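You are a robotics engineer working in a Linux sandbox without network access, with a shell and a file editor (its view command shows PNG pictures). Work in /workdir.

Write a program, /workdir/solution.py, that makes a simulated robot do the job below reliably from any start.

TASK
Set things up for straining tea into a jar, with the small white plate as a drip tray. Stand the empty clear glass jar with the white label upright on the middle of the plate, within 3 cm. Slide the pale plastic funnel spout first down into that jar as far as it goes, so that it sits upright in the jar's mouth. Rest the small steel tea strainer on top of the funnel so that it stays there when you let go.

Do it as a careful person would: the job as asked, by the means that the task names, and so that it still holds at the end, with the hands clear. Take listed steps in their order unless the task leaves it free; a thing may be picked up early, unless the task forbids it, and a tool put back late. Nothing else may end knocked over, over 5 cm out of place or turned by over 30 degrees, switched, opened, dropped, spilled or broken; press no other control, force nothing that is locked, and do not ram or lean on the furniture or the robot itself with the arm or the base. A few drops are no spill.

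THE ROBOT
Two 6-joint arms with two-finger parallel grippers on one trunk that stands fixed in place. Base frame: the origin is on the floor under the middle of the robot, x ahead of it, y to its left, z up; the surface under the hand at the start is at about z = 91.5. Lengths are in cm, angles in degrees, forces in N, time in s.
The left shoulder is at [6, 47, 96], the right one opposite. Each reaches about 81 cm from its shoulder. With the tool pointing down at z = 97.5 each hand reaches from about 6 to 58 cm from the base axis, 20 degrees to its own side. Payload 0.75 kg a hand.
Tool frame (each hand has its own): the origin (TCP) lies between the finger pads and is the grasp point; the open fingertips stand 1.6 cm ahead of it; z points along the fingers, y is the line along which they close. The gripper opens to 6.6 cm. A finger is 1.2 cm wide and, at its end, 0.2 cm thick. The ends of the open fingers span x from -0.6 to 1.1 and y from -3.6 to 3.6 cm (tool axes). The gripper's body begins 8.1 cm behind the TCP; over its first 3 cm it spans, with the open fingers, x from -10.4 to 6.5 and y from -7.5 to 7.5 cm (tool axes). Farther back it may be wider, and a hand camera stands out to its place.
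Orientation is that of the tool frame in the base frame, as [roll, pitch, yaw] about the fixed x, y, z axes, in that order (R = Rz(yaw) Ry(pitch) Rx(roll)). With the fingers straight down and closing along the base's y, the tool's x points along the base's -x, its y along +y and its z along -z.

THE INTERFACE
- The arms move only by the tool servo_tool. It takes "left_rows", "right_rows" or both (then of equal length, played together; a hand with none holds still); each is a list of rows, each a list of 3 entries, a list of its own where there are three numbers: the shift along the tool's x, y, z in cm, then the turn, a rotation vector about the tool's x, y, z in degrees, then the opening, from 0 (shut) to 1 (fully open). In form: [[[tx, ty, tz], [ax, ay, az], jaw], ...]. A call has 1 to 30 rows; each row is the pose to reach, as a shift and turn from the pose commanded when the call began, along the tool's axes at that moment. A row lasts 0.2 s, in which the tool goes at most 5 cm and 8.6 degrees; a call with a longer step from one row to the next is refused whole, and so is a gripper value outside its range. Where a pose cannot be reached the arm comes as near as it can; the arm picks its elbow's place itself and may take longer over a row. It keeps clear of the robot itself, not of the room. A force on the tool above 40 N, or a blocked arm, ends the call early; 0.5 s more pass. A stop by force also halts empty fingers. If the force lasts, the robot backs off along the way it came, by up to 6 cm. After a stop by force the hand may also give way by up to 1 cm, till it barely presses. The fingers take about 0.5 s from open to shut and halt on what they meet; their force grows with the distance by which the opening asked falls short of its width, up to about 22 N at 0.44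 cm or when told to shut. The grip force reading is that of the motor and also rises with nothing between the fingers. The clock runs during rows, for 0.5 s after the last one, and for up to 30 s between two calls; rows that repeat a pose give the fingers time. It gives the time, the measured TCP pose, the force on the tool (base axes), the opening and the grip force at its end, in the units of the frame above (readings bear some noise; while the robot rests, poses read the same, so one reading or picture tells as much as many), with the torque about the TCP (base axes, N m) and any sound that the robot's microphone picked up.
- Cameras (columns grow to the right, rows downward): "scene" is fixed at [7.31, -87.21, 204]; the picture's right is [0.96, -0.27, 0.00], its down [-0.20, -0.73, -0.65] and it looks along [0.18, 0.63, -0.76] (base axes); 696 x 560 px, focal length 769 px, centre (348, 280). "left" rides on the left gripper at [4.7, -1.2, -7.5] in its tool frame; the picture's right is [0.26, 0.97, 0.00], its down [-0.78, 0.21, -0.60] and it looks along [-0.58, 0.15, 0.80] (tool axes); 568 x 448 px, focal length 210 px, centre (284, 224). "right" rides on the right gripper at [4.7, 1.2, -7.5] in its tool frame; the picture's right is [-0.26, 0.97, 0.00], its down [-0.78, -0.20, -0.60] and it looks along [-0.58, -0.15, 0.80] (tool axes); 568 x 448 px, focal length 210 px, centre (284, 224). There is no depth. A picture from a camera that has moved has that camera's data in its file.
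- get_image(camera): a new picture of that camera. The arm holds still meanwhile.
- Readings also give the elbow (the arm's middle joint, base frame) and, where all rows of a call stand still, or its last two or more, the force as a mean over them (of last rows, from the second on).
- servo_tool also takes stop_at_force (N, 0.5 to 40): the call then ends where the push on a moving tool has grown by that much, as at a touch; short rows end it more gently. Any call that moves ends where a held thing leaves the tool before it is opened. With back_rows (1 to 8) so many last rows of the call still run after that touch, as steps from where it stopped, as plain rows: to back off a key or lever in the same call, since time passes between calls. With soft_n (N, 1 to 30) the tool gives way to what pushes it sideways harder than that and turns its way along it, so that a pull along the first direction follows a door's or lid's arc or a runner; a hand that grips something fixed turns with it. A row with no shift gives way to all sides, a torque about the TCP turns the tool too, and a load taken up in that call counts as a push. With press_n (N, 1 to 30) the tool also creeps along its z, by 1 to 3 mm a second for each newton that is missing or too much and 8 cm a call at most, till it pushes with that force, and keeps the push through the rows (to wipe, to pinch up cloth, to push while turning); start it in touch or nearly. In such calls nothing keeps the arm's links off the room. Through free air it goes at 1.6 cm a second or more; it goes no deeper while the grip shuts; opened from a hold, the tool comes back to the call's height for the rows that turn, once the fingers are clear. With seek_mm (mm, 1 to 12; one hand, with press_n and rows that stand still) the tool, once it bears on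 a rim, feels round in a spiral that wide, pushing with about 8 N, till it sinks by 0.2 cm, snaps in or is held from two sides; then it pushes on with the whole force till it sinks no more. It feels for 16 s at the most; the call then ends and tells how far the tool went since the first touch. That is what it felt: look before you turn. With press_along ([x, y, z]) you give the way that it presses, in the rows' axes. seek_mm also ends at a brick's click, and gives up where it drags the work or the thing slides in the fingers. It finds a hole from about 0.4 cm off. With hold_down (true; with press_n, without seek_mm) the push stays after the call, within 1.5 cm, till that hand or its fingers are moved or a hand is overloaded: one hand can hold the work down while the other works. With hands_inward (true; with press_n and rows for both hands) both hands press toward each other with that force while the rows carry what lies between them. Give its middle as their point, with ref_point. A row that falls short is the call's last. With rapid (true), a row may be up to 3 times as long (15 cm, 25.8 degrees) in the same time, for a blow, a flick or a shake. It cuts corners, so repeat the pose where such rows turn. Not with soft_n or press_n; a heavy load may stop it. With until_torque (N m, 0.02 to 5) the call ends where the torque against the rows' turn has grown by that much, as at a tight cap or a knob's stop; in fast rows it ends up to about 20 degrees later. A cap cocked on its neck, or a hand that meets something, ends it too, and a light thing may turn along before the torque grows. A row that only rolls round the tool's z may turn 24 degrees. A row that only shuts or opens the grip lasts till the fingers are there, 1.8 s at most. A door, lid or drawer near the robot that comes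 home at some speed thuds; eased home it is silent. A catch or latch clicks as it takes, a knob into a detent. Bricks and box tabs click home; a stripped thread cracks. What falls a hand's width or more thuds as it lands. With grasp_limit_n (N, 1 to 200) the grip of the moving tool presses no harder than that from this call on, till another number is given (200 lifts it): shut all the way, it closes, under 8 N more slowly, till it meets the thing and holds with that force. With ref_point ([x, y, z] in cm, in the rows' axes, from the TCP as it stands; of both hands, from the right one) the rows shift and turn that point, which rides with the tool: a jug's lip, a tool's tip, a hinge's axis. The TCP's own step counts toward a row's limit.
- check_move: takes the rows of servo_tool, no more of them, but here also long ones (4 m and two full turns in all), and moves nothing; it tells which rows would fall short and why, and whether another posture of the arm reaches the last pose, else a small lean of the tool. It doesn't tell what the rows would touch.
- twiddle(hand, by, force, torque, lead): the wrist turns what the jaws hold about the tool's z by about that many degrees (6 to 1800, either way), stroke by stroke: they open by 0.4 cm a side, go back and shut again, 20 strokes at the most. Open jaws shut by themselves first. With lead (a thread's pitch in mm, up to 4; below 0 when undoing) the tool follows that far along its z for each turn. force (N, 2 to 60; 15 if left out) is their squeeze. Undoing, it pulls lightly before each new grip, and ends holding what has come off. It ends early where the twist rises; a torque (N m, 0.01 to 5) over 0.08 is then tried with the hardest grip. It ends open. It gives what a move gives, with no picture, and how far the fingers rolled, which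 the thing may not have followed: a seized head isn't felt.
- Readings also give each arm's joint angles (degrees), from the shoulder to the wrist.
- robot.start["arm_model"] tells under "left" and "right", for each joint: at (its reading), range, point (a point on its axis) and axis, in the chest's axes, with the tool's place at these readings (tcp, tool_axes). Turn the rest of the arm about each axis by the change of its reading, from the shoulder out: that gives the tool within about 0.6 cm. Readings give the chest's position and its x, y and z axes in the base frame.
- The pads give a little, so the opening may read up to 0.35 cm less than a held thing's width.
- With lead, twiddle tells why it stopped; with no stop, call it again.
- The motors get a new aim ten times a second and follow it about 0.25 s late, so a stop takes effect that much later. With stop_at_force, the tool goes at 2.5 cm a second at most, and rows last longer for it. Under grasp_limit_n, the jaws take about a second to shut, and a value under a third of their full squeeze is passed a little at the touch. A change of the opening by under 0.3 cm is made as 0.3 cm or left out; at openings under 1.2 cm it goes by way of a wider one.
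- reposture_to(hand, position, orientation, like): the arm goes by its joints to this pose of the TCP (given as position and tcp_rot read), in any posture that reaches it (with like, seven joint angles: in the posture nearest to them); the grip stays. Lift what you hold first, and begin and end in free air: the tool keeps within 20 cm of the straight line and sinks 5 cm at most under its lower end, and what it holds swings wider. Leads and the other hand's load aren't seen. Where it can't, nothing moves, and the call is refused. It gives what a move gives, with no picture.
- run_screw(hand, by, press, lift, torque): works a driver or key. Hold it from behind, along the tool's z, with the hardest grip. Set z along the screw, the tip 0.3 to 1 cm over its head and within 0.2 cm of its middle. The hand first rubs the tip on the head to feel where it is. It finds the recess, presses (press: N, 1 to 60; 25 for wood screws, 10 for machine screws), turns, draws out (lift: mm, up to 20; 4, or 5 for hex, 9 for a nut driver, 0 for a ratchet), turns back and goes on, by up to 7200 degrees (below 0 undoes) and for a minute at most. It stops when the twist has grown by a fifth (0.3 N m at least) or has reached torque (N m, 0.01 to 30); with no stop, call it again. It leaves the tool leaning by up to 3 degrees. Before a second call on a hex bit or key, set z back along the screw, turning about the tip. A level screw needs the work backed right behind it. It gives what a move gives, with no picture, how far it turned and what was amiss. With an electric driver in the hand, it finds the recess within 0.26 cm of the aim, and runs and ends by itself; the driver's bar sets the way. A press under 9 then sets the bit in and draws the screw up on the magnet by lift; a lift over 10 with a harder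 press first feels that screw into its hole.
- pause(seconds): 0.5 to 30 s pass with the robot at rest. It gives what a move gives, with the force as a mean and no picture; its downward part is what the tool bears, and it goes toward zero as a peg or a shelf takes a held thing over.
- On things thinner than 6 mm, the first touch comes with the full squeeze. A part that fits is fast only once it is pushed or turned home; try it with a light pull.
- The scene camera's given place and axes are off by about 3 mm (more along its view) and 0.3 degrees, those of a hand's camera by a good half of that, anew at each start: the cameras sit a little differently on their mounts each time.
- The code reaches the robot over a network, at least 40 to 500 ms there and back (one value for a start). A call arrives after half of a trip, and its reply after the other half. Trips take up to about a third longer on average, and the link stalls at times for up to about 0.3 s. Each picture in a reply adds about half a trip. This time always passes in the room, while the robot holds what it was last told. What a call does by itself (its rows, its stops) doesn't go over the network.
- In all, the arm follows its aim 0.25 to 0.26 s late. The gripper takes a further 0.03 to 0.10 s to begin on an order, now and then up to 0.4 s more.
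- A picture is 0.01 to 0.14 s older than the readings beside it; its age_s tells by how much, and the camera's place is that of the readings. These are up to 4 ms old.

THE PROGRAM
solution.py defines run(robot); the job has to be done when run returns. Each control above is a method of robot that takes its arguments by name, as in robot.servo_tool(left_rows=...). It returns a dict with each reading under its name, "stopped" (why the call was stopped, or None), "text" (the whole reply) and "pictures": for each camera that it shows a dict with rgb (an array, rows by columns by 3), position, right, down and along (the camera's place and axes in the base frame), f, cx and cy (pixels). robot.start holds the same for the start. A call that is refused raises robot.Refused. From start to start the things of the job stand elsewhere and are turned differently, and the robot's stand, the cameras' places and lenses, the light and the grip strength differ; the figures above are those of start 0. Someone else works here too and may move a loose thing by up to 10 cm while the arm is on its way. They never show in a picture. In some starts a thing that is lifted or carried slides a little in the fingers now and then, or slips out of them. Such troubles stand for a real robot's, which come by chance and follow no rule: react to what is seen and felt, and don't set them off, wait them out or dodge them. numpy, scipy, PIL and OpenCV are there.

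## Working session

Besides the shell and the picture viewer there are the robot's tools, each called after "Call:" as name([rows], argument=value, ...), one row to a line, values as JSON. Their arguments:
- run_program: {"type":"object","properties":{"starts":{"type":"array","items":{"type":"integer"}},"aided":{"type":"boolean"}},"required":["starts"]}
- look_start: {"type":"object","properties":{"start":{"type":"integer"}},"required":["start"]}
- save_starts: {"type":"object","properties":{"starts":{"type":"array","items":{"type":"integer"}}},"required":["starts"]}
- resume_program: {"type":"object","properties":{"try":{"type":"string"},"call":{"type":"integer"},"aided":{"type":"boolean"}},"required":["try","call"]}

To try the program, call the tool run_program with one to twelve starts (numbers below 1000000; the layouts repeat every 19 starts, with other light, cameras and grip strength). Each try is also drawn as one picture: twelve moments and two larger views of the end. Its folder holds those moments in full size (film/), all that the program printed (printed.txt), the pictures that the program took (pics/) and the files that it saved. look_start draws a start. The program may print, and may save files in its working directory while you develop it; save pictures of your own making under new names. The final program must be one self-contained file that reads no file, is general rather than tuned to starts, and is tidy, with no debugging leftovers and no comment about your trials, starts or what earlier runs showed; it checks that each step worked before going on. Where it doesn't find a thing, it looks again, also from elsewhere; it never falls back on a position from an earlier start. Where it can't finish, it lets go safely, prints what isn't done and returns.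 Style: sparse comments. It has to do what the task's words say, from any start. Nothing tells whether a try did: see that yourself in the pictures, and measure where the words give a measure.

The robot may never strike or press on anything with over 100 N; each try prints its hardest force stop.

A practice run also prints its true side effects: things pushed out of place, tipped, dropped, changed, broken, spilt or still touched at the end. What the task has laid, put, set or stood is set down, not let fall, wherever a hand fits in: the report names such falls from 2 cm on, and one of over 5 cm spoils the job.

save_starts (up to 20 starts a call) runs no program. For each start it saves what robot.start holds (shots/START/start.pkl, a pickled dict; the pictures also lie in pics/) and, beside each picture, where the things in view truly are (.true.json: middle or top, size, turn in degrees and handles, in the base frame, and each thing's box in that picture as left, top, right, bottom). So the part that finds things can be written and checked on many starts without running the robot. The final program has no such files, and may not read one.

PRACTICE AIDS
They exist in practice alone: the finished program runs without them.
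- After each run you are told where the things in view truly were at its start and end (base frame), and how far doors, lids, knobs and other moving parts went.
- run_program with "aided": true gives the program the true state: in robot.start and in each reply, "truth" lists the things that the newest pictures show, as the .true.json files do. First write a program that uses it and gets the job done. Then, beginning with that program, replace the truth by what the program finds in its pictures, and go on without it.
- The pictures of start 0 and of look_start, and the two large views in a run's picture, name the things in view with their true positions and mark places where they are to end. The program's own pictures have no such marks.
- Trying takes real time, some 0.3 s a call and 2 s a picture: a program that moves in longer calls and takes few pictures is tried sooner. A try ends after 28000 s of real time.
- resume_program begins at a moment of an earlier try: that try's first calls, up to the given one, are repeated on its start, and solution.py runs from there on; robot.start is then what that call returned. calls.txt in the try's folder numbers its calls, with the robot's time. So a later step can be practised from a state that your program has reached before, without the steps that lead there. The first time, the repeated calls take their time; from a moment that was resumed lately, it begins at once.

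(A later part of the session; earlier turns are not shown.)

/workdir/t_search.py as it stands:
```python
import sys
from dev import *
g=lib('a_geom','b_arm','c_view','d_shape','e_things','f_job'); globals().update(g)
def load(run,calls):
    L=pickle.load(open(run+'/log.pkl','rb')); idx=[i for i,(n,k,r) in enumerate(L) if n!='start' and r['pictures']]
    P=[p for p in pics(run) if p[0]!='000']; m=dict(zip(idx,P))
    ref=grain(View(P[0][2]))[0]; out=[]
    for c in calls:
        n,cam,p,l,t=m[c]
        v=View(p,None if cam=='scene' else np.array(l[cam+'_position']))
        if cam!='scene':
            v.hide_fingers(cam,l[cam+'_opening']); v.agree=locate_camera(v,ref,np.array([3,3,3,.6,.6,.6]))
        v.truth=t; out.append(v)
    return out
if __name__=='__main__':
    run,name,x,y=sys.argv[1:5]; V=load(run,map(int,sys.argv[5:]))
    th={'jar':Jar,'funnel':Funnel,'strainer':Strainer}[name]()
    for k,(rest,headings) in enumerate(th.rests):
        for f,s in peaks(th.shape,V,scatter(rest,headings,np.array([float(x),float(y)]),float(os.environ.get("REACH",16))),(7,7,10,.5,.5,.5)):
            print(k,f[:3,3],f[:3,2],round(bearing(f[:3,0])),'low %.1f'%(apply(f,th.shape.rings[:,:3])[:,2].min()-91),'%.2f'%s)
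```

View /workdir/pics/m.png

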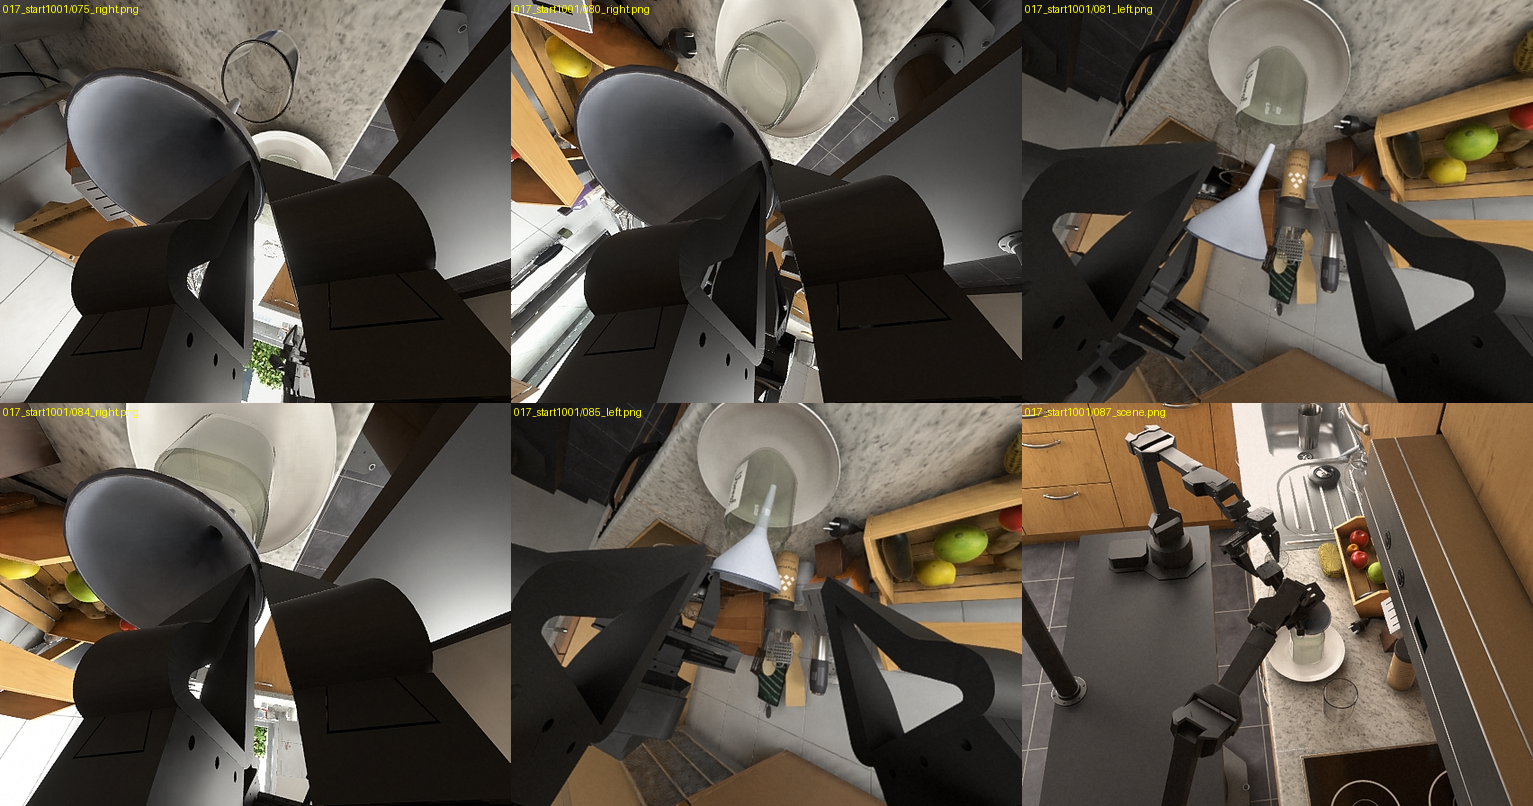

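```bash
cd /workdir; sed -n 60,170p runs/017_start3604/log.txt | cut -c1-200
```

```text
go 53 right t122.7 n1 [ 39.22 -21.99 113.38] err [ 0.08 -0.04 -0.5 ] slack 9.4 F [12. 10.  9.] o 6.59  
  pic 54 right 123 [ 1.47  0.52  0.52 -0.08 -0.24 -0.01]
  search True [0.82, 0.8, 0.16, 0.07, 0.02, 0.01] [0.82 0.  ] funnel [ 45.8  -18.66 106.17] yaw -0 up [1. 2.] ask 2 | d [-0.38 -0.84  0.38] yaw -90.0 tilt 0 1s
  follow True 0.81 [0.81] funnel [ 45.8  -18.66 106.17] yaw -0 up [1. 2.] ask 2 | d [-0.38 -0.84  0.37] yaw -90.0 tilt 0
go 57 right t127.5 n1 [ 40.19 -20.63 109.61] err [-0.07 -0.02 -0.25] slack 10.5 F [-10.  -9.  -7.] o 3.29  
  pic 58 right 84 [ 1.42  0.65  0.31 -0.05 -0.25 -0.01]
  search True [0.8, 0.8, 0.09, 0.08, -0.06, -0.14] [0.8 0. ] funnel [ 45.99 -18.53 105.98] yaw -0 up [1. 0.] ask 1 | d [-0.12 -0.55  0.18] yaw -90.0 tilt 0 2s
  follow True 0.79 [0.79] funnel [ 46.03 -18.51 105.94] yaw -0 up [1. 0.] ask 1 | d [-0.08 -0.52  0.14] yaw -90.0 tilt 0
go 60 right t132.7 n2 [ 41.67 -20.   105.71] err [-0.08  0.07  0.15] slack 12.2 F [1. 1. 6.] o 3.29  
go 61 right t133.7 n1 [ 41.8  -20.05 105.47] err [ 0.05  0.02 -0.09] slack 12.2 F [1. 2. 7.] o 3.29  
GRIP 62 right 0 0.52 27.1
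go 63 right t137.7 n1 [ 41.78 -20.15 115.5 ] err [-0.01 -0.07  0.09] slack 6.1 F [-14.  -9. -12.] o 0.52  
  pic 64 right 67 [ 1.42  0.6   0.64 -0.06 -0.25  0.05]
  in_hand True 0.5 [0.5] 0.51 funnel [ 46.61 -19.09 115.99] yaw -2 up [ 2. -5.] ask 6 | d [ 0.18 -0.34  0.03] yaw -97.0 tilt 5
go 65 left t145.2 n1 [ 32.55  11.18 114.19] err [ 0.07  0.27 -0.67] slack 10.0 F [-10.  10.  -9.] o 6.59  
DROP funnel 6 [ 36.67  -9.04 117.03]
go 68 right t151.3 n3 [ 36.77  -8.85 117.08] err [ 2.61 -4.22  0.03] slack 2.8 F [-2. -3.  1.] o 0.0  
!! MISHAP in move the funnel slipped
GRIP 69 right 0.5 3.29 0.0
go 70 right t154.6 n1 [ 34.59 -10.   122.06] err [-0.02 -0.12  0.03] slack 1.7 F [-11. -16. -18.] o 3.29  
go 71 right t159.7 n3 [ 32.16 -11.75 114.29] err [-0.21  0.06 -0.57] slack 10.0 F [ 9. 12.  8.] o 6.59  
  pic 72 left 71 [ 0.47 -1.6  -1.05 -0.15 -0.79 -0.1 ]
  pic 73 right 152 [ 0.86  0.64  0.09 -0.08 -0.46 -0.11]
  follow True 1.3 [0.71 0.44 0.15] plate [40.87 -0.53 90.92] yaw -0 up [-0.  0.] ask 0 | d [-0.13 -0.53 -0.08] yaw -90.0 tilt 0
  follow True 0.58 [0.26 0.31 0.01] jar [40.37 -1.36 91.74] yaw -4 up [-0. -0.] ask 0 | d [-0.13 -0.6   0.14] yaw -96.0 tilt 0
go 75 left t168.9 n1 [ 18.26  59.47 109.22] err [ 0.26 -0.53 -0.78] slack 5.5 F [ -4.  -8. -11.] o 6.59  
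go 76 right t171.6 n1 [ 34.07 -10.32 118.01] err [ 0.02 -0.21  0.4 ] slack 1.8 F [-10. -16. -16.] o 6.59  
  pic 77 right 175 [ 0.62  0.74  0.95 -0.16 -0.64 -0.37]
go 78 right t176.3 n3 [ 39.71 -14.93 116.44] err [ 0.49  0.28 -1.17] slack 2.3 F [18. 15. 14.] o 6.59  
  pic 79 right 175 [ 1.37  0.48  0.85  0.01 -0.44 -0.07]
  search True [1.41, 1.35, 1.35, 1.34, 0.01, -0.02] [0.48 0.3  0.63] funnel [ 30.76 -11.58  95.59] yaw -42 up [-53. -18.] ask 76 | d [ 0.01 -0.47 -0.15] yaw -63.0 tilt 77 4s
PLAN funnel right [ 4.28 -1.56 -0.45] z [ 0.73  0.49 -0.47] 1s
go 81 right t184.8 n1 [ 36.78 -15.74 115.02] err [10.43  2.82 12.08] slack 1.5 F [2. 1. 5.] o 6.59  
!! MISHAP in move the right arm fell short
go 82 left t190.5 n1 [ 32.51  11.07 114.36] err [-0.   0.2 -0.5] slack 10.0 F [-9. 11. -9.] o 6.59  
go 83 right t194.7 n1 [ 32.32 -11.72 113.82] err [-0.07  0.13 -1.03] slack 10.1 F [10. 11.  9.] o 6.59  
  pic 84 left 75 [ 0.48 -1.57 -1.04 -0.14 -0.79 -0.11]
  pic 85 right 153 [ 0.84  0.74  0.12 -0.05 -0.45 -0.06]
  follow True 1.34 [0.73 0.46 0.15] plate [40.88 -0.52 90.92] yaw -0 up [-0.  0.] ask 0 | d [-0.12 -0.52 -0.08] yaw -90.0 tilt 0
  follow True 0.59 [0.27 0.32 0.01] jar [40.35 -1.37 91.72] yaw -7 up [ 0. -0.] ask 0 | d [-0.11 -0.59  0.12] yaw -96.0 tilt 0
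go 87 left t203.2 n1 [ 18.06  59.44 109.33] err [ 0.06 -0.56 -0.67] slack 5.5 F [ -4.  -8. -11.] o 6.59  
go 88 right t206.3 n1 [ 29.52 -12.21 114.94] err [-0.07 -0.05  0.51] slack 3.6 F [-10. -16. -13.] o 6.59  
  pic 89 right 88 [ 0.67  0.87  0.74 -0.15 -0.51 -0.29]
  search True [0.8, 0.8, 0.79, 0.1, 0.07, 0.05] [0.75 0.05] funnel [ 30.58 -11.52  96.06] yaw -41 up [-52. -18.] ask 75 | d [-0.19 -0.4   0.23] yaw -63.0 tilt 77 3s
PLAN funnel right [ 4.28 -1.56 -0.45] z [ 0.72  0.5  -0.48] 1s
go 91 right t215.2 n1 [ 26.09 -18.72 103.09] err [-0.19 -0.19 -0.35] slack 1.7 F [ 4. 13.  0.] o 6.59  
  pic 92 right 19 [ 0.17  0.68 -0.97  0.19 -0.69 -0.43]
  search True [1.13, 1.09, 0.59, 0.57, 0.5, 0.5] [0.56 0.57] funnel [ 30.77 -11.52  95.41] yaw -43 up [-53. -18.] ask 77 | d [ 0.01 -0.33 -0.24] yaw -63.0 tilt 77 3s
  follow True 0.57 [0.57] funnel [ 30.81 -11.47  95.38] yaw -43 up [-53. -19.] ask 77 | d [ 0.05 -0.24 -0.26] yaw -63.0 tilt 77
go 94 right t220.4 n1 [ 29.93 -15.95 100.52] err [0.01 0.23 0.12] slack 1.9 F [-7. -9.  0.] o 3.29  
  pic 95 right 12 [ 0.17  0.68 -0.97  0.19 -0.69 -0.43]
  search True [0.79, 0.75, 0.59, 0.23, 0.22, 0.13] [0.5  0.29] funnel [ 30.52 -11.48  95.4 ] yaw -44 up [-53. -17.] ask 77 | d [-0.15 -0.5  -0.2 ] yaw -63.0 tilt 77 4s
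  follow True 0.68 [0.68] funnel [ 30.55 -11.53  95.42] yaw -54 up [-56.  -8.] ask 79 | d [ 0.15 -1.57  0.03] yaw -63.0 tilt 77
go 97 right t226.3 n1 [ 28.71 -15.78 100.68] err [ 0.14 -0.07  0.09] slack 3.0 F [  0. -11.  -1.] o 3.29  
  pic 98 right 17 [-0.48  0.83 -1.3   0.25 -0.82 -0.4 ]
  search True [1.07, 1.05, 1.04, 1.04, 1.04, 1.03] [0.57 0.5 ] funnel [ 30.74 -11.54  95.48] yaw -39 up [-52. -19.] ask 77 | d [-0.05 -0.27 -0.18] yaw -63.0 tilt 77 4s
!! MISHAP in confirm the funnel is not where it was
GRIP 100 right 0.5 3.29 0.0
go 101 right t234.2 n1 [ 24.13 -17.86 102.85] err [-0.05 -0.22 -0.38] slack 2.6 F [ 2. 10. -4.] o 3.29  
go 102 left t240.1 n1 [ 32.66  11.2  114.33] err [ 0.14  0.32 -0.52] slack 10.0 F [-10.   9.  -9.] o 6.59  
go 103 right t242.6 n1 [ 32.71 -11.88 115.08] err [ 0.32 -0.05  0.23] slack 9.6 F [-8. -9. -9.] o 6.59  
  pic 104 left 79 [ 0.48 -1.52 -1.05 -0.14 -0.81 -0.11]
  pic 105 right 166 [ 0.92  0.71  0.17  0.02 -0.46 -0.02]
  follow True 1.29 [0.75 0.4  0.14] plate [40.88 -0.54 90.91] yaw -0 up [-0.  0.] ask 0 | d [-0.13 -0.54 -0.09] yaw -90.0 tilt 0
  follow True 0.59 [0.27 0.31 0.01] jar [40.41 -1.44 91.66] yaw -3 up [0. 0.] ask 0 | d [-0.08 -0.6   0.06] yaw -96.0 tilt 0
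go 107 left t251.7 n1 [ 18.14  59.31 109.19] err [ 0.14 -0.69 -0.81] slack 5.6 F [ -5.  -7. -12.] o 6.59  
go 108 right t254.8 n1 [ 29.62 -12.   114.37] err [0.05 0.11 0.04] slack 3.6 F [-10. -16. -14.] o 6.59  
  pic 109 right 90 [ 0.57  0.97  0.7  -0.18 -0.45 -0.26]
  search True [0.81, 0.81, 0.78, 0.08, 0.07, 0.05] [0.77 0.04] funnel [ 30.58 -11.5   95.98] yaw -39 up [-53. -18.] ask 76 | d [-0.19 -0.37  0.2 ] yaw -63.0 tilt 77 4s
PLAN funnel right [ 0.79  4.48 -0.45] z [ 0.91  0.   -0.41] 2s
go 111 right t265.7 n1 [ 22.17  -7.63 101.82] err [ 0.1  -0.1   0.01] slack 7.5 F [  2. -14.  -1.] o 6.59  
  pic 112 right 18 [-0.52  1.54 -0.79 -0.08 -1.28 -0.52]
  search True [1.18, 1.14, 1.13, 1.13, 1.12, 0.29] [0.54 0.64] funnel [ 30.58 -11.51  95.55] yaw -43 up [-53. -17.] ask 78 | d [-0.08 -0.51  0.01] yaw -63.0 tilt 77 4s
  follow True 0.61 [0.61] funnel [ 30.13 -11.33  95.86] yaw -43 up [-53. -17.] ask 77 | d [-0.57 -0.27  0.24] yaw -63.0 tilt 77
go 115 right t273.2 n1 [26.03 -7.33 99.83] err [0.04 0.01 0.09] slack 6.5 F [ -0. -12.  -0.] o 3.29  
  pic 116 right 13 [-0.52  1.54 -0.79 -0.08 -1.28 -0.52]
  search True [1.33, 1.31, 1.3, 1.29, 1.1, 0.1] [0.71 0.62] funnel [ 30.57 -11.58  95.52] yaw -45 up [-53. -18.] ask 78 | d [-0.15 -0.4   0.  ] yaw -63.0 tilt 77 4s
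  follow True 0.78 [0.78] funnel [ 30.23 -11.44  95.77] yaw -46 up [-53. -19.] ask 77 | d [-0.51 -0.22  0.19] yaw -63.0 tilt 77
go 118 right t280.1 n2 [29.93 -7.57 98.08] err [-0.02  0.03 -0.16] slack 5.5 F [-2. -6.  2.] o 3.29  
go 119 right t281.1 n1 [29.95 -7.66 98.14] err [-0.   -0.06 -0.1 ] slack 5.5 F [-1. -6. -2.] o 3.29  
GRIP 120 right 0 0.37 27.3
go 121 right t285.1 n1 [ 30.16  -7.64 108.11] err [ 0.02 -0.01 -0.27] slack 9.9 F [ 2.  1. -9.] o 0.37  
  pic 122 right 32 [-0.3   1.53 -0.62  0.04 -1.21 -0.61]
  in_hand True 0.37 [0.37] 0.39 funnel [ 30.56 -10.59 105.2 ] yaw -47 up [-52. -20.] ask 77 | d [ 0.06  1.96 -0.69] yaw -85.0 tilt 83
go 123 left t292.3 n1 [ 32.59  11.15 114.27] err [ 0.07  0.29 -0.58] slack 10.0 F [-9. 10. -9.] o 6.59  
go 127 right t308.6 n3 [ 35.18  -5.4  117.44] err [-0.06  0.01  0.05] slack 3.0 F [13. 19. 14.] o 0.3  
  pic 128 right 57 [ 1.26  2.17  2.09  0.78 -0.53 -0.32]
  in_hand True 0.26 [0.26] 0.27 funnel [ 39.46  -2.58 118.98] yaw 142 up [ -1. -13.] ask 13 | d [ 0.27 -2.77 -1.55] yaw 107.0 tilt 33
  pic 129 left 104 [ 0.51 -1.51 -1.04 -0.14 -0.81 -0.1 ]
  in_hand True 0.49 [-0.09  0.53  0.05] 1.07 funnel [ 39.21  -3.07 119.58] yaw 151 up [ -2. -32.] ask 34 | d [ 0.31 -0.9   0.03] yaw 107.0 tilt 33
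  follow True 0.65 [0.44 0.2  0.01] jar [40.78 -1.61 91.5 ] yaw -4 up [0. 0.] ask 0 | d [ 0.29 -0.77 -0.1 ] yaw -96.0 tilt 0
go 131 right t318.9 n1 [ 38.8   -7.58 116.94] err [ 0.03  0.03 -0.05] slack 2.4 F [13. 21. 14.] o 0.22  
  pic 132 right 70 [ 0.88  3.2   0.64  0.62 -0.19  0.28]
  in_hand True 0.37 [0.37] 0.49 funnel [ 39.44  -3.19 118.42] yaw -167 up [-2. -9.] ask 10 | d [ 0.62 -0.67  0.82] yaw 150.0 tilt 11
  pic 133 left 103 [ 0.52 -1.52 -1.04 -0.15 -0.81 -0.09]
  in_hand True 0.87 [ 0.23  0.64 -0.  ] 0.87 funnel [ 39.39  -3.18 118.12] yaw -167 up [-6. -1.] ask 6 | d [ 0.96 -1.58  0.45] yaw 150.0 tilt 11
  follow True 0.28 [0.01 0.25 0.02] jar [40.59 -1.49 91.51] yaw -9 up [0. 0.] ask 0 | d [ 0.1  -0.66 -0.09] yaw -96.0 tilt 0
go 136 right t329.6 n3 [ 40.05  -5.52 108.2 ] err [ 0.09 -0.01  0.13] slack 5.0 F [-0. -2.  2.] o 0.18  
  pic 137 right 48 [ 0.75  2.69  0.43  0.1  -0.2   0.09]
  in_hand True 0.43 [0.43] 0.48 funnel [ 40.22  -1.42 108.69] yaw -163 up [ 8. -7.] ask 11 | d [ 0.19 -0.73  0.62] yaw 151.0 tilt 10
  pic 138 left 106 [ 0.5  -1.55 -1.05 -0.15 -0.81 -0.08]
  in_hand True 0.96 [0.11 0.85 0.  ] 0.96 funnel [ 39.75  -1.16 107.89] yaw -163 up [ 6. -7.] ask 9 | d [-0.03 -0.52 -0.03] yaw 151.0 tilt 10
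  follow False 0.25 [ 0.07  0.17 -0.  ] jar [40.59 -1.49 91.51] yaw -9 up [0. 0.] ask 0 | d [ 0.1  -0.66 -0.09] yaw -96.0 tilt 0
  search False [0.25, 0.25, 0.06, 0.01, -0.08, -0.18] [ 0.06  0.19 -0.  ] jar [40.59 -1.49 91.51] yaw -9 up [0. 0.] ask 0 | d [ 0.1  -0.66 -0.09] yaw -96.0 tilt 0 2s
!! MISHAP in check_both the jar is not where it was
go 142 right t352.9 n1 [ 29.11  -8.73 108.79] err [-0.14 -0.19 -0.11] slack 6.7 F [-0. -6. -0.] o 0.18  
go 143 right t357.1 n1 [29.36 -8.18 99.69] err [0.11 0.36 0.79] slack 4.8 F [-2.  2.  8.] o 0.18  
GRIP 144 right 0.5 3.29 0.0
go 145 right t360.1 n1 [ 25.79 -10.69 102.57] err [ 0.19 -0.15 -0.18] slack 5.2 F [ 5. 14. -3.] o 3.29  
go 146 right t364.0 n1 [ 32.62 -11.89 115.12] err [ 0.24 -0.04  0.27] slack 9.3 F [-8. -9. -9.] o 6.59  
  pic 147 left 80 [ 0.52 -1.51 -1.03 -0.15 -0.81 -0.1 ]
```

```bash
cd /workdir; sed -n 74,175p runs/017_start3303/log.txt | cut -c1-200 | grep -v "  pic"
```

```text
go 63 left t141.9 n1 [ 28.28  16.84 114.37] err [ 0.2   0.22 -0.49] slack 10.2 F [-7.  6. -5.] o 6.59  
DROP funnel 3 [ 35.93  -9.66 116.7 ]
go 66 right t147.0 n3 [ 36.01  -9.47 116.83] err [ 4.14 -9.42  0.01] slack 2.9 F [-3. -3. -0.] o 0.0  
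!! MISHAP in move the funnel slipped
GRIP 67 right 0.5 3.3 0.1
go 68 right t150.7 n1 [ 34.4  -11.2  121.64] err [-0.   -0.01 -0.21] slack 2.9 F [ -9. -11. -17.] o 3.3  
go 69 right t156.0 n3 [ 27.87  -9.35 118.09] err [-0.11 -0.09  0.17] slack 10.9 F [ 9. 12. 10.] o 6.59  
  follow True 1.9 [0.63 0.48 0.79] plate [36.39  5.2  90.97] yaw 0 up [-0.  0.] ask 1 | d [ 0.38  0.2  -0.03] yaw -90.0 tilt 0
  follow True 1.2 [0.26 0.45 0.48] jar [36.29  5.25 91.7 ] yaw 23 up [ 0. -0.] ask 1 | d [0.52 0.11 0.1 ] yaw 19.0 tilt 0
go 73 left t165.3 n1 [ 17.89  59.51 109.4 ] err [-0.11 -0.49 -0.6 ] slack 5.7 F [ -4.  -6. -10.] o 6.59  
go 74 right t168.2 n1 [ 31.74  -9.29 113.24] err [-0.11  0.14  0.02] slack 7.5 F [ -9. -14. -12.] o 6.59  
go 76 right t172.9 n3 [ 37.98 -14.15 116.85] err [ 0.59  0.09 -0.76] slack 3.8 F [15. 15. 15.] o 6.59  
  search True [1.85, 1.84, 1.83, 1.78, 0.3, 0.19] [0.71 0.25 0.88] funnel [ 30.91 -17.93  96.09] yaw -27 up [-36. -40.] ask 70 | d [0.34 0.19 0.1 ] yaw 114.0 tilt 71 5s
PLAN funnel right [-0.79  4.48 -0.45] z [ 0.74  0.42 -0.53] 1s
go 79 right t184.5 n1 [ 22.41 -18.46 103.99] err [-0.29 -0.11  0.5 ] slack 2.0 F [3. 1. 6.] o 6.59  
  search True [1.53, 1.52, 1.52, 1.52, 1.51, 1.51] [0.65 0.88] funnel [ 30.82 -18.01  95.86] yaw -29 up [-37. -40.] ask 72 | d [0.3  0.13 0.01] yaw 114.0 tilt 71 2s
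  follow True 0.69 [0.69] funnel [ 30.83 -18.18  95.71] yaw -29 up [-36. -41.] ask 73 | d [0.21 0.11 0.02] yaw 114.0 tilt 71
go 82 right t189.0 n1 [ 26.19 -16.96 100.65] err [ 0.04 -0.03 -0.03] slack 1.5 F [-3.  2.  7.] o 3.3  
  search True [1.4, 1.39, 1.39, 1.38, 1.36, 0.4] [0.62 0.78] funnel [ 30.92 -18.16  95.67] yaw -29 up [-37. -41.] ask 73 | d [ 0.35  0.06 -0.07] yaw 114.0 tilt 71 3s
  follow True 0.71 [0.71] funnel [ 30.62 -18.23  95.87] yaw -28 up [-35. -43.] ask 73 | d [-0.16  0.22  0.22] yaw 114.0 tilt 71
go 85 right t194.9 n2 [ 29.19 -14.89  99.02] err [0.14 0.29 0.13] slack 1.9 F [ -7. -10.   0.] o 3.3  
go 87 right t197.0 n1 [ 29.   -15.19  99.07] err [-0.05 -0.01  0.18] slack 1.9 F [ 4. 12. -1.] o 3.3  
GRIP 88 right 0 0.29 32.2
go 89 right t201.1 n1 [ 29.04 -15.17 109.13] err [ 0.01  0.06 -0.22] slack 4.3 F [ -0.   1. -10.] o 0.27  
  in_hand True 0.5 [0.5] 0.5 funnel [ 30.   -17.81 105.52] yaw -29 up [-34. -43.] ask 71 | d [-0.39  1.04  0.33] yaw 99.0 tilt 69
go 91 left t208.3 n1 [ 28.05  16.83 114.39] err [-0.02  0.19 -0.47] slack 10.2 F [-7.  7. -7.] o 6.59  
go 95 right t225.5 n3 [ 32.37  -0.29 116.59] err [ 0.12  0.26 -0.54] slack 1.8 F [ 7. 12.  7.] o 0.17  
  in_hand True 0.36 [0.36] 0.34 funnel [ 34.81   3.02 117.58] yaw 137 up [-10.  -8.] ask 13 | d [ 0.89 -2.03 -0.15] yaw -137.0 tilt 23
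  in_hand True 1.45 [-0.18  0.8   0.84] 1.57 funnel [ 34.38   3.83 117.53] yaw 142 up [ -9. -20.] ask 23 | d [0.37 0.25 0.16] yaw -137.0 tilt 23
  follow True 1.29 [0.51 0.34 0.44] jar [36.18  5.27 91.77] yaw 18 up [ 0. -0.] ask 1 | d [0.41 0.12 0.17] yaw 19.0 tilt 0
!! MISHAP in put the funnel needs a new grip
go 102 right t247.7 n3 [ 28.04 -16.32 109.39] err [ 0.06 -0.09 -0.04] slack 0.2 F [ 4. -2.  2.] o 0.17  
go 103 right t250.8 n1 [ 28.13 -16.43 103.01] err [ 0.15 -0.2   3.58] slack -5.0 F [4. 0. 4.] o 0.17  
!! MISHAP in move the right arm fell short
GRIP 104 right 0.5 3.28 0.0
go 105 right t254.9 n1 [ 24.47 -20.28 104.41] err [-0.02 -0.13 -0.44] slack -1.0 F [7. 9. 2.] o 3.28  
go 106 right t258.9 n1 [ 29.54  -6.72 114.39] err [ 0.27  0.3  -0.46] slack 9.5 F [ -5. -12. -10.] o 6.57  
  follow True 1.85 [0.64 0.4  0.81] plate [36.4   5.19 90.96] yaw 0 up [-1.  0.] ask 1 | d [ 0.39  0.2  -0.04] yaw -90.0 tilt 0
  follow True 1.19 [0.26 0.46 0.46] jar [36.28  5.26 91.72] yaw 24 up [ 1. -0.] ask 1 | d [0.54 0.12 0.12] yaw 19.0 tilt 0
go 110 left t267.9 n1 [ 18.    59.5  109.51] err [ 0.   -0.5  -0.49] slack 5.7 F [ -5.  -6. -10.] o 6.59  
go 111 right t271.5 n1 [ 29.36 -18.7  115.15] err [-0.03  0.05  0.23] slack 5.4 F [ -8. -10. -12.] o 6.57  
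go 113 right t275.1 n1 [ 30.28 -20.16 114.96] err [-0.23 -0.36  0.03] slack 5.6 F [ -9.  -9. -13.] o 6.57  
  search True [2.42, 2.41, 2.4, 2.39, 0.86, 0.51] [0.79 0.71 0.92] funnel [ 34.24 -20.64  95.93] yaw -9 up [-17. -51.] ask 71 | d [0.27 0.17 0.14] yaw -5.0 tilt 72 4s
PLAN funnel right [ 4.55 -0.   -0.45] z [-0.03  0.89 -0.45] 1s
go 116 right t284.7 n1 [ 38.73 -28.74 101.52] err [ 0.05  0.22 -0.19] slack 6.6 F [-13.   2.  -1.] o 6.57  
  search True [1.05, 1.04, 1.03, 1.02, 1.01, 0.25] [0.13 0.91] funnel [ 34.06 -20.68  95.79] yaw -10 up [-17. -52.] ask 72 | d [0.12 0.17 0.14] yaw -5.0 tilt 72 3s
  follow True 0.14 [0.14] funnel [ 34.05 -20.7   95.76] yaw -8 up [-16. -52.] ask 72 | d [-0.09  0.21  0.1 ] yaw -5.0 tilt 72
go 119 right t290.2 n1 [ 38.47 -24.76  99.37] err [ 0.   -0.08  0.03] slack 6.5 F [ 2. -2.  6.] o 3.28  
  search True [1.14, 1.14, 1.13, 1.13, 1.13, 1.12] [0.23 0.91] funnel [ 34.08 -20.67  95.85] yaw -9 up [-17. -52.] ask 72 | d [0.09 0.2  0.21] yaw -5.0 tilt 72 3s
  follow True 0.29 [0.29] funnel [ 34.09 -20.65  95.85] yaw -6 up [-14. -53.] ask 73 | d [-0.22  0.32  0.22] yaw -5.0 tilt 72
go 122 right t296.0 n2 [ 38.28 -20.67  97.78] err [0.02 0.02 0.04] slack 6.7 F [-8. -5.  3.] o 3.28  
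go 123 right t297.0 n1 [ 38.27 -20.64  97.65] err [ 0.01  0.05 -0.09] slack 6.7 F [ 4. -0.  4.] o 3.28  
GRIP 124 right 0 0.46 32.3
go 125 right t301.1 n1 [ 38.23 -20.53 107.45] err [-0.01  0.02 -0.29] slack 9.1 F [ -2.   0. -10.] o 0.34  
  in_hand True 0.25 [0.25] 0.56 funnel [ 34.68 -23.03 105.85] yaw 37 up [-33.  47.] ask 95 | d [  2.58 -13.87   3.18] yaw -3.0 tilt 76
!! MISHAP in put the funnel needs a new grip
go 127 right t309.4 n3 [ 35.99 -22.88 110.84] err [-2.4  -1.74  3.35] slack -7.1 F [-14.  -4.   2.] o 0.32  
!! MISHAP in move the right arm fell short
GRIP 128 right 0.5 3.32 0.1
go 129 right t312.8 n1 [ 36.56 -22.96 110.38] err [-3.12  3.62  1.13] slack -1.1 F [-14.  -2.   3.] o 3.32  
go 130 left t318.8 n1 [ 28.24  16.7  114.61] err [ 0.16  0.07 -0.25] slack 10.2 F [-6.  7. -6.] o 6.59  
go 132 right t329.0 n3 [ 29.23  -6.82 113.89] err [-0.05  0.21 -0.97] slack 9.5 F [ 8. 13.  8.] o 6.59  
  follow True 2.02 [0.61 0.62 0.79] plate [36.39  5.18 90.94] yaw 0 up [-1.  0.] ask 1 | d [ 0.38  0.18 -0.06] yaw -90.0 tilt 0
  follow True 1.22 [0.37 0.37 0.48] jar [36.19  5.29 91.69] yaw 18 up [ 1. -1.] ask 1 | d [0.45 0.09 0.09] yaw 19.0 tilt 0
go 136 left t338.1 n1 [ 17.99  59.45 109.32] err [-0.01 -0.55 -0.68] slack 5.7 F [-4. -7. -8.] o 6.59  
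go 137 right t342.4 n3 [ 33.55 -24.47 115.04] err [ 0.22 -0.24  0.11] slack 5.5 F [ -9.  -7. -10.] o 6.59  
go 139 right t346.3 n1 [ 34.07 -25.85 118.91] err [-0.01 -0.07 -0.01] slack 3.5 F [-10.  -5. -12.] o 6.59  
  search True [1.99, 1.98, 1.98, 1.97, 0.21, -0.04] [0.71 0.52 0.75] funnel [ 37.33 -29.97  96.21] yaw 50 up [ 12. -52.] ask 70 | d [0.4  0.16 0.08] yaw 179.0 tilt 70 5s
PLAN funnel right [ 2.28  3.94 -0.45] z [ 0.02  0.81 -0.58] 0s
go 142 right t355.8 n1 [ 33.96 -36.13 104.93] err [-0.25  0.09  0.16] slack 5.5 F [4. 2. 4.] o 6.59  
  search True [1.1, 1.1, 1.1, 1.09, 1.09, 0.25] [0.3 0.8] funnel [ 37.44 -29.99  96.06] yaw 47 up [ 13. -53.] ask 71 | d [0.4  0.16 0.07] yaw 179.0 tilt 70 3s
  follow True 0.46 [0.46] funnel [ 37.3  -30.77  96.46] yaw 46 up [ 12. -53.] ask 70 | d [ 0.39 -0.62  0.38] yaw 179.0 tilt 70
go 145 right t360.9 n1 [ 34.48 -33.15 102.23] err [ 0.01 -0.08 -0.12] slack 4.8 F [ 2. -3.  6.] o 3.3  
  search True [1.18, 1.16, 1.14, 1.04, 1.01, 0.3] [0.4  0.79] funnel [ 37.39 -30.35  96.14] yaw 48 up [ 10. -52.] ask 68 | d [ 0.65 -0.25 -0.15] yaw 179.0 tilt 70 3s
  follow True 0.64 [0.64] funnel [ 37.21 -30.76  96.43] yaw 46 up [ 12. -53.] ask 71 | d [ 0.31 -0.59  0.38] yaw 179.0 tilt 70
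go 148 right t366.7 n2 [ 34.4  -29.48  99.87] err [0.03 0.18 0.02] slack 4.0 F [ 2. -1.  6.] o 3.3  
go 149 right t367.8 n1 [ 34.43 -29.61  99.82] err [ 0.06  0.05 -0.03] slack 4.0 F [3. 3. 4.] o 3.3  
GRIP 150 right 0 0.32 31.7
go 151 right t371.9 n1 [ 34.33 -29.76 109.87] err [-0.01 -0.13  0.05] slack 7.3 F [ -1.   1. -10.] o 0.32  
```

```bash
cd /workdir; cat t_search2.py; cat dev.py; cat t_feas.py; ls
```

```text
from t_search import *
run,name=sys.argv[1:3]; px,py,x,y,lost=map(float,sys.argv[3:8]); V=load(run,map(int,sys.argv[8:]))
import time
e=Eyes.__new__(Eyes); e.plate=Plate(); e.plate.pose=pose([px,py,91])
th={'jar':Jar,'funnel':Funnel,'strainer':Strainer}[name](); th.pose=shifted(th.rests[0][0],[x,y,3]); th.lost=bool(lost)
for reach in (16,99):
    t=time.time(); th.lost=bool(lost); print(e.search(th,V,reach),th.pose[:3,3],th.pose[:3,2],time.time()-t)
import pickle, glob, os, json, numpy as np
from PIL import Image
np.set_printoptions(precision=2,suppress=True,linewidth=200)
def lib(*parts):
    g={}
    for p in parts: exec(compile(open(f'/workdir/src/{p}.py').read(),p,'exec'),g)
    return g
def pics(run):
    """yield (call no, cam, picture dict, last readings, truth)"""
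    log=pickle.load(open(run+'/log.pkl','rb'))
    fs=sorted(glob.glob(run+'/pics/*.png')); fs=[f for f in fs if not os.path.basename(f).startswith('000')]
    last=None;k=0;out=[]
    for n,a,r in log:
        if 'left_position' in r: last=r
        for c,p in r['pictures'].items():
            if n=='start': f=f'{run}/pics/000_{c}.png'
            else: f=fs[k];k+=1
            p=dict(p);p['rgb']=np.array(Image.open(f).convert('RGB'))
            out.append((os.path.basename(f)[:3],c,p,last,r.get('truth')))
    return out
import cv2
def views(run, g, which=1):
    P=pics(run); out=[]
    scs=[p for n,c,p,l,t in P if c=='scene']
    ref,seen=g['grain'](g['View'](scs[min(which,len(scs)-1)]))
    for n,c,p,l,t in P:
        v=g['View'](p,None if c=='scene' else np.array(l[c+'_position'])); v.n=n; v.cam=c; v.truth=t; v.last=l; v.agree=999
        if c!='scene':
            v.hide_fingers(c,l[c+'_opening'])
            v.agree=g['locate_camera'](v,ref,np.array([3,3,3,.6,.6,.6]))
        out.append(v)
    return out
def tr(t,name):
    for x in t or []:
        if x['name']==name and 'centre' in x: return x
def crop(v, curves, size=500, pad=1.15, label='', box=None, draw=True):
    px=[v.pixels(c) for c in curves]; a=np.vstack(px) if box is None else v.pixels(box)
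    c=(a.min(0)+a.max(0))/2; h=max((a.max(0)-a.min(0)).max()/2*pad,10); s=size/(2*h)
    M=np.array([[s,0,size/2-c[0]*s],[0,s,size/2-c[1]*s]])
    im=cv2.warpAffine(v.rgb,M,(size,size),flags=cv2.INTER_CUBIC)
    if draw:
      for p in px:
        for q in (p-c)*s+size/2:
            if np.abs(q).max()<5000: cv2.circle(im,(int(q[0]*16),int(q[1]*16)),20,(255,0,0),-1,cv2.LINE_AA,4)
    cv2.putText(im,label,(3,14),0,0.45,(0,255,255),1)
    return im
def sheet(ims, cols, out='/workdir/pics/m.png'):
    h,w=ims[0].shape[:2]; W=np.zeros((h*((len(ims)+cols-1)//cols),w*cols,3),np.uint8)
    for j,im in enumerate(ims): W[h*(j//cols):h*(j//cols+1),w*(j%cols):w*(j%cols+1)]=im
    Image.fromarray(W).save(out)

def cached(run,g):
    """views with registration cached"""
    f=run+'/reg.pkl'
    if not os.path.exists(f):
        V=views(run,g); pickle.dump([(v.frame,v.agree,getattr(v,'change',None)) for v in V],open(f,'wb'))
    R=pickle.load(open(f,'rb')); out=[]
    class Lazy:
        def __init__(s,n,c,p,l,t,r): s.n,s.cam,s.p,s.last,s.truth=n,c,p,l,t; s.frame,s.agree,s.change=r
        def get(s):
            v=g['View'](s.p); v.read_frame=v.frame; v.frame=s.frame; v.n,v.cam,v.last,v.truth,v.agree,v.change=s.n,s.cam,s.last,s.truth,s.agree,s.change
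            if s.cam!='scene': v.hide_fingers(s.cam,s.last[s.cam+'_opening'])
            return v
    return [Lazy(*a,r) for a,r in zip(pics(run),R)]
def outline(v,shape,X,size=400,pad=1.3,label='',draw=True):
    eye=(np.linalg.inv(X)@v.frame[:,3])[None,:3].astype(np.float32)
    p,t,w,s=shape.curves(eye); p=p[0]@X[:3,:3].T+X[:3,3]
    return crop(v,[p[w[0]>0]],size=size,pad=pad,label=label,draw=draw)
from dev import *
import sys,time
g=lib('a_geom','b_arm','c_view','d_shape','e_things','f_job'); globals().update(g)
class Rb: pass
rb=Rb(); rb.start=pickle.load(open('shots/0/start.pkl','rb'))
what=sys.argv[1]
for P in ((36,0),(41,-10),(41,9)):
  for off in ((3,14),(1,6),(0,0)) if what=='jar' else ((3,-10),(-2,-13),(6,-6)) if what=='funnel' else ((-5,22),(-3,13)):
    j=Job(rb); j.plate.pose=pose([*P,91]); j.back=P[0]+18
    j.funnel.pose=pose([P[0]+5,P[1]-18,105.8]); j.tumbler.pose=pose([P[0]+5,P[1]-18,91])
    j.strainer.pose=j.strainer.home=pose([P[0]-6,P[1]+22,0],turn(UP*-90))@Strainer.rests[0][0]
    j.jar.pose=pose([*P,91.6])
    if what=='strainer': j.funnel.pose=pose([*P,106.4])
    th,tg={'jar':(j.jar,j.plate),'funnel':(j.funnel,j.jar),'strainer':(j.strainer,j.funnel)}[what]
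    out=[]
    for h in range(0,360,30):
        X=pose(rot=turn(UP*h))@th.rests[1][0]; m=apply(X,[-4.7,0,0] if what=='strainer' else [0,0,5.7] if what=='jar' else [0,0,-4])
        th.pose=shifted(X,[P[0]+off[0]-m[0],P[1]+off[1]-m[1],.8*(np.hypot(*off)<11)])
        try:
            arm,grip=j.best_grip(th,tg); T=th.pose@grip
            s=f"{arm.side[0]}{np.degrees(np.arccos(-T[2,2])):.0f}"
            if what=='strainer':
                s+='/%.1f'%max(min(map(arm.slack,t)) for f,t in th.ways_down(grip,(th.home,th.pose)))
            out.append(s)
        except Mishap: out.append('---')
    print(P,off,' '.join(out))
__pycache__
build.py
crops.py
dev.py
mk.sh
mont.py
pics
pnp.py
runs
shots
solution.py
src
src_v1
start0
summ.py
t_a.py
t_b.py
t_basket.py
t_calls.py
t_feas.py
t_few.py
t_find.py
t_fit.py
t_fric.py
t_level.py
t_mask.py
t_mem.py
t_par.py
t_pic.py
t_plan.py
t_plate.py
t_reg.py
t_rim.py
t_ring.py
t_search.py
t_search2.py
t_shape.py
t_shape2.py
t_sum.py
t_tr.py
t_track.py
```

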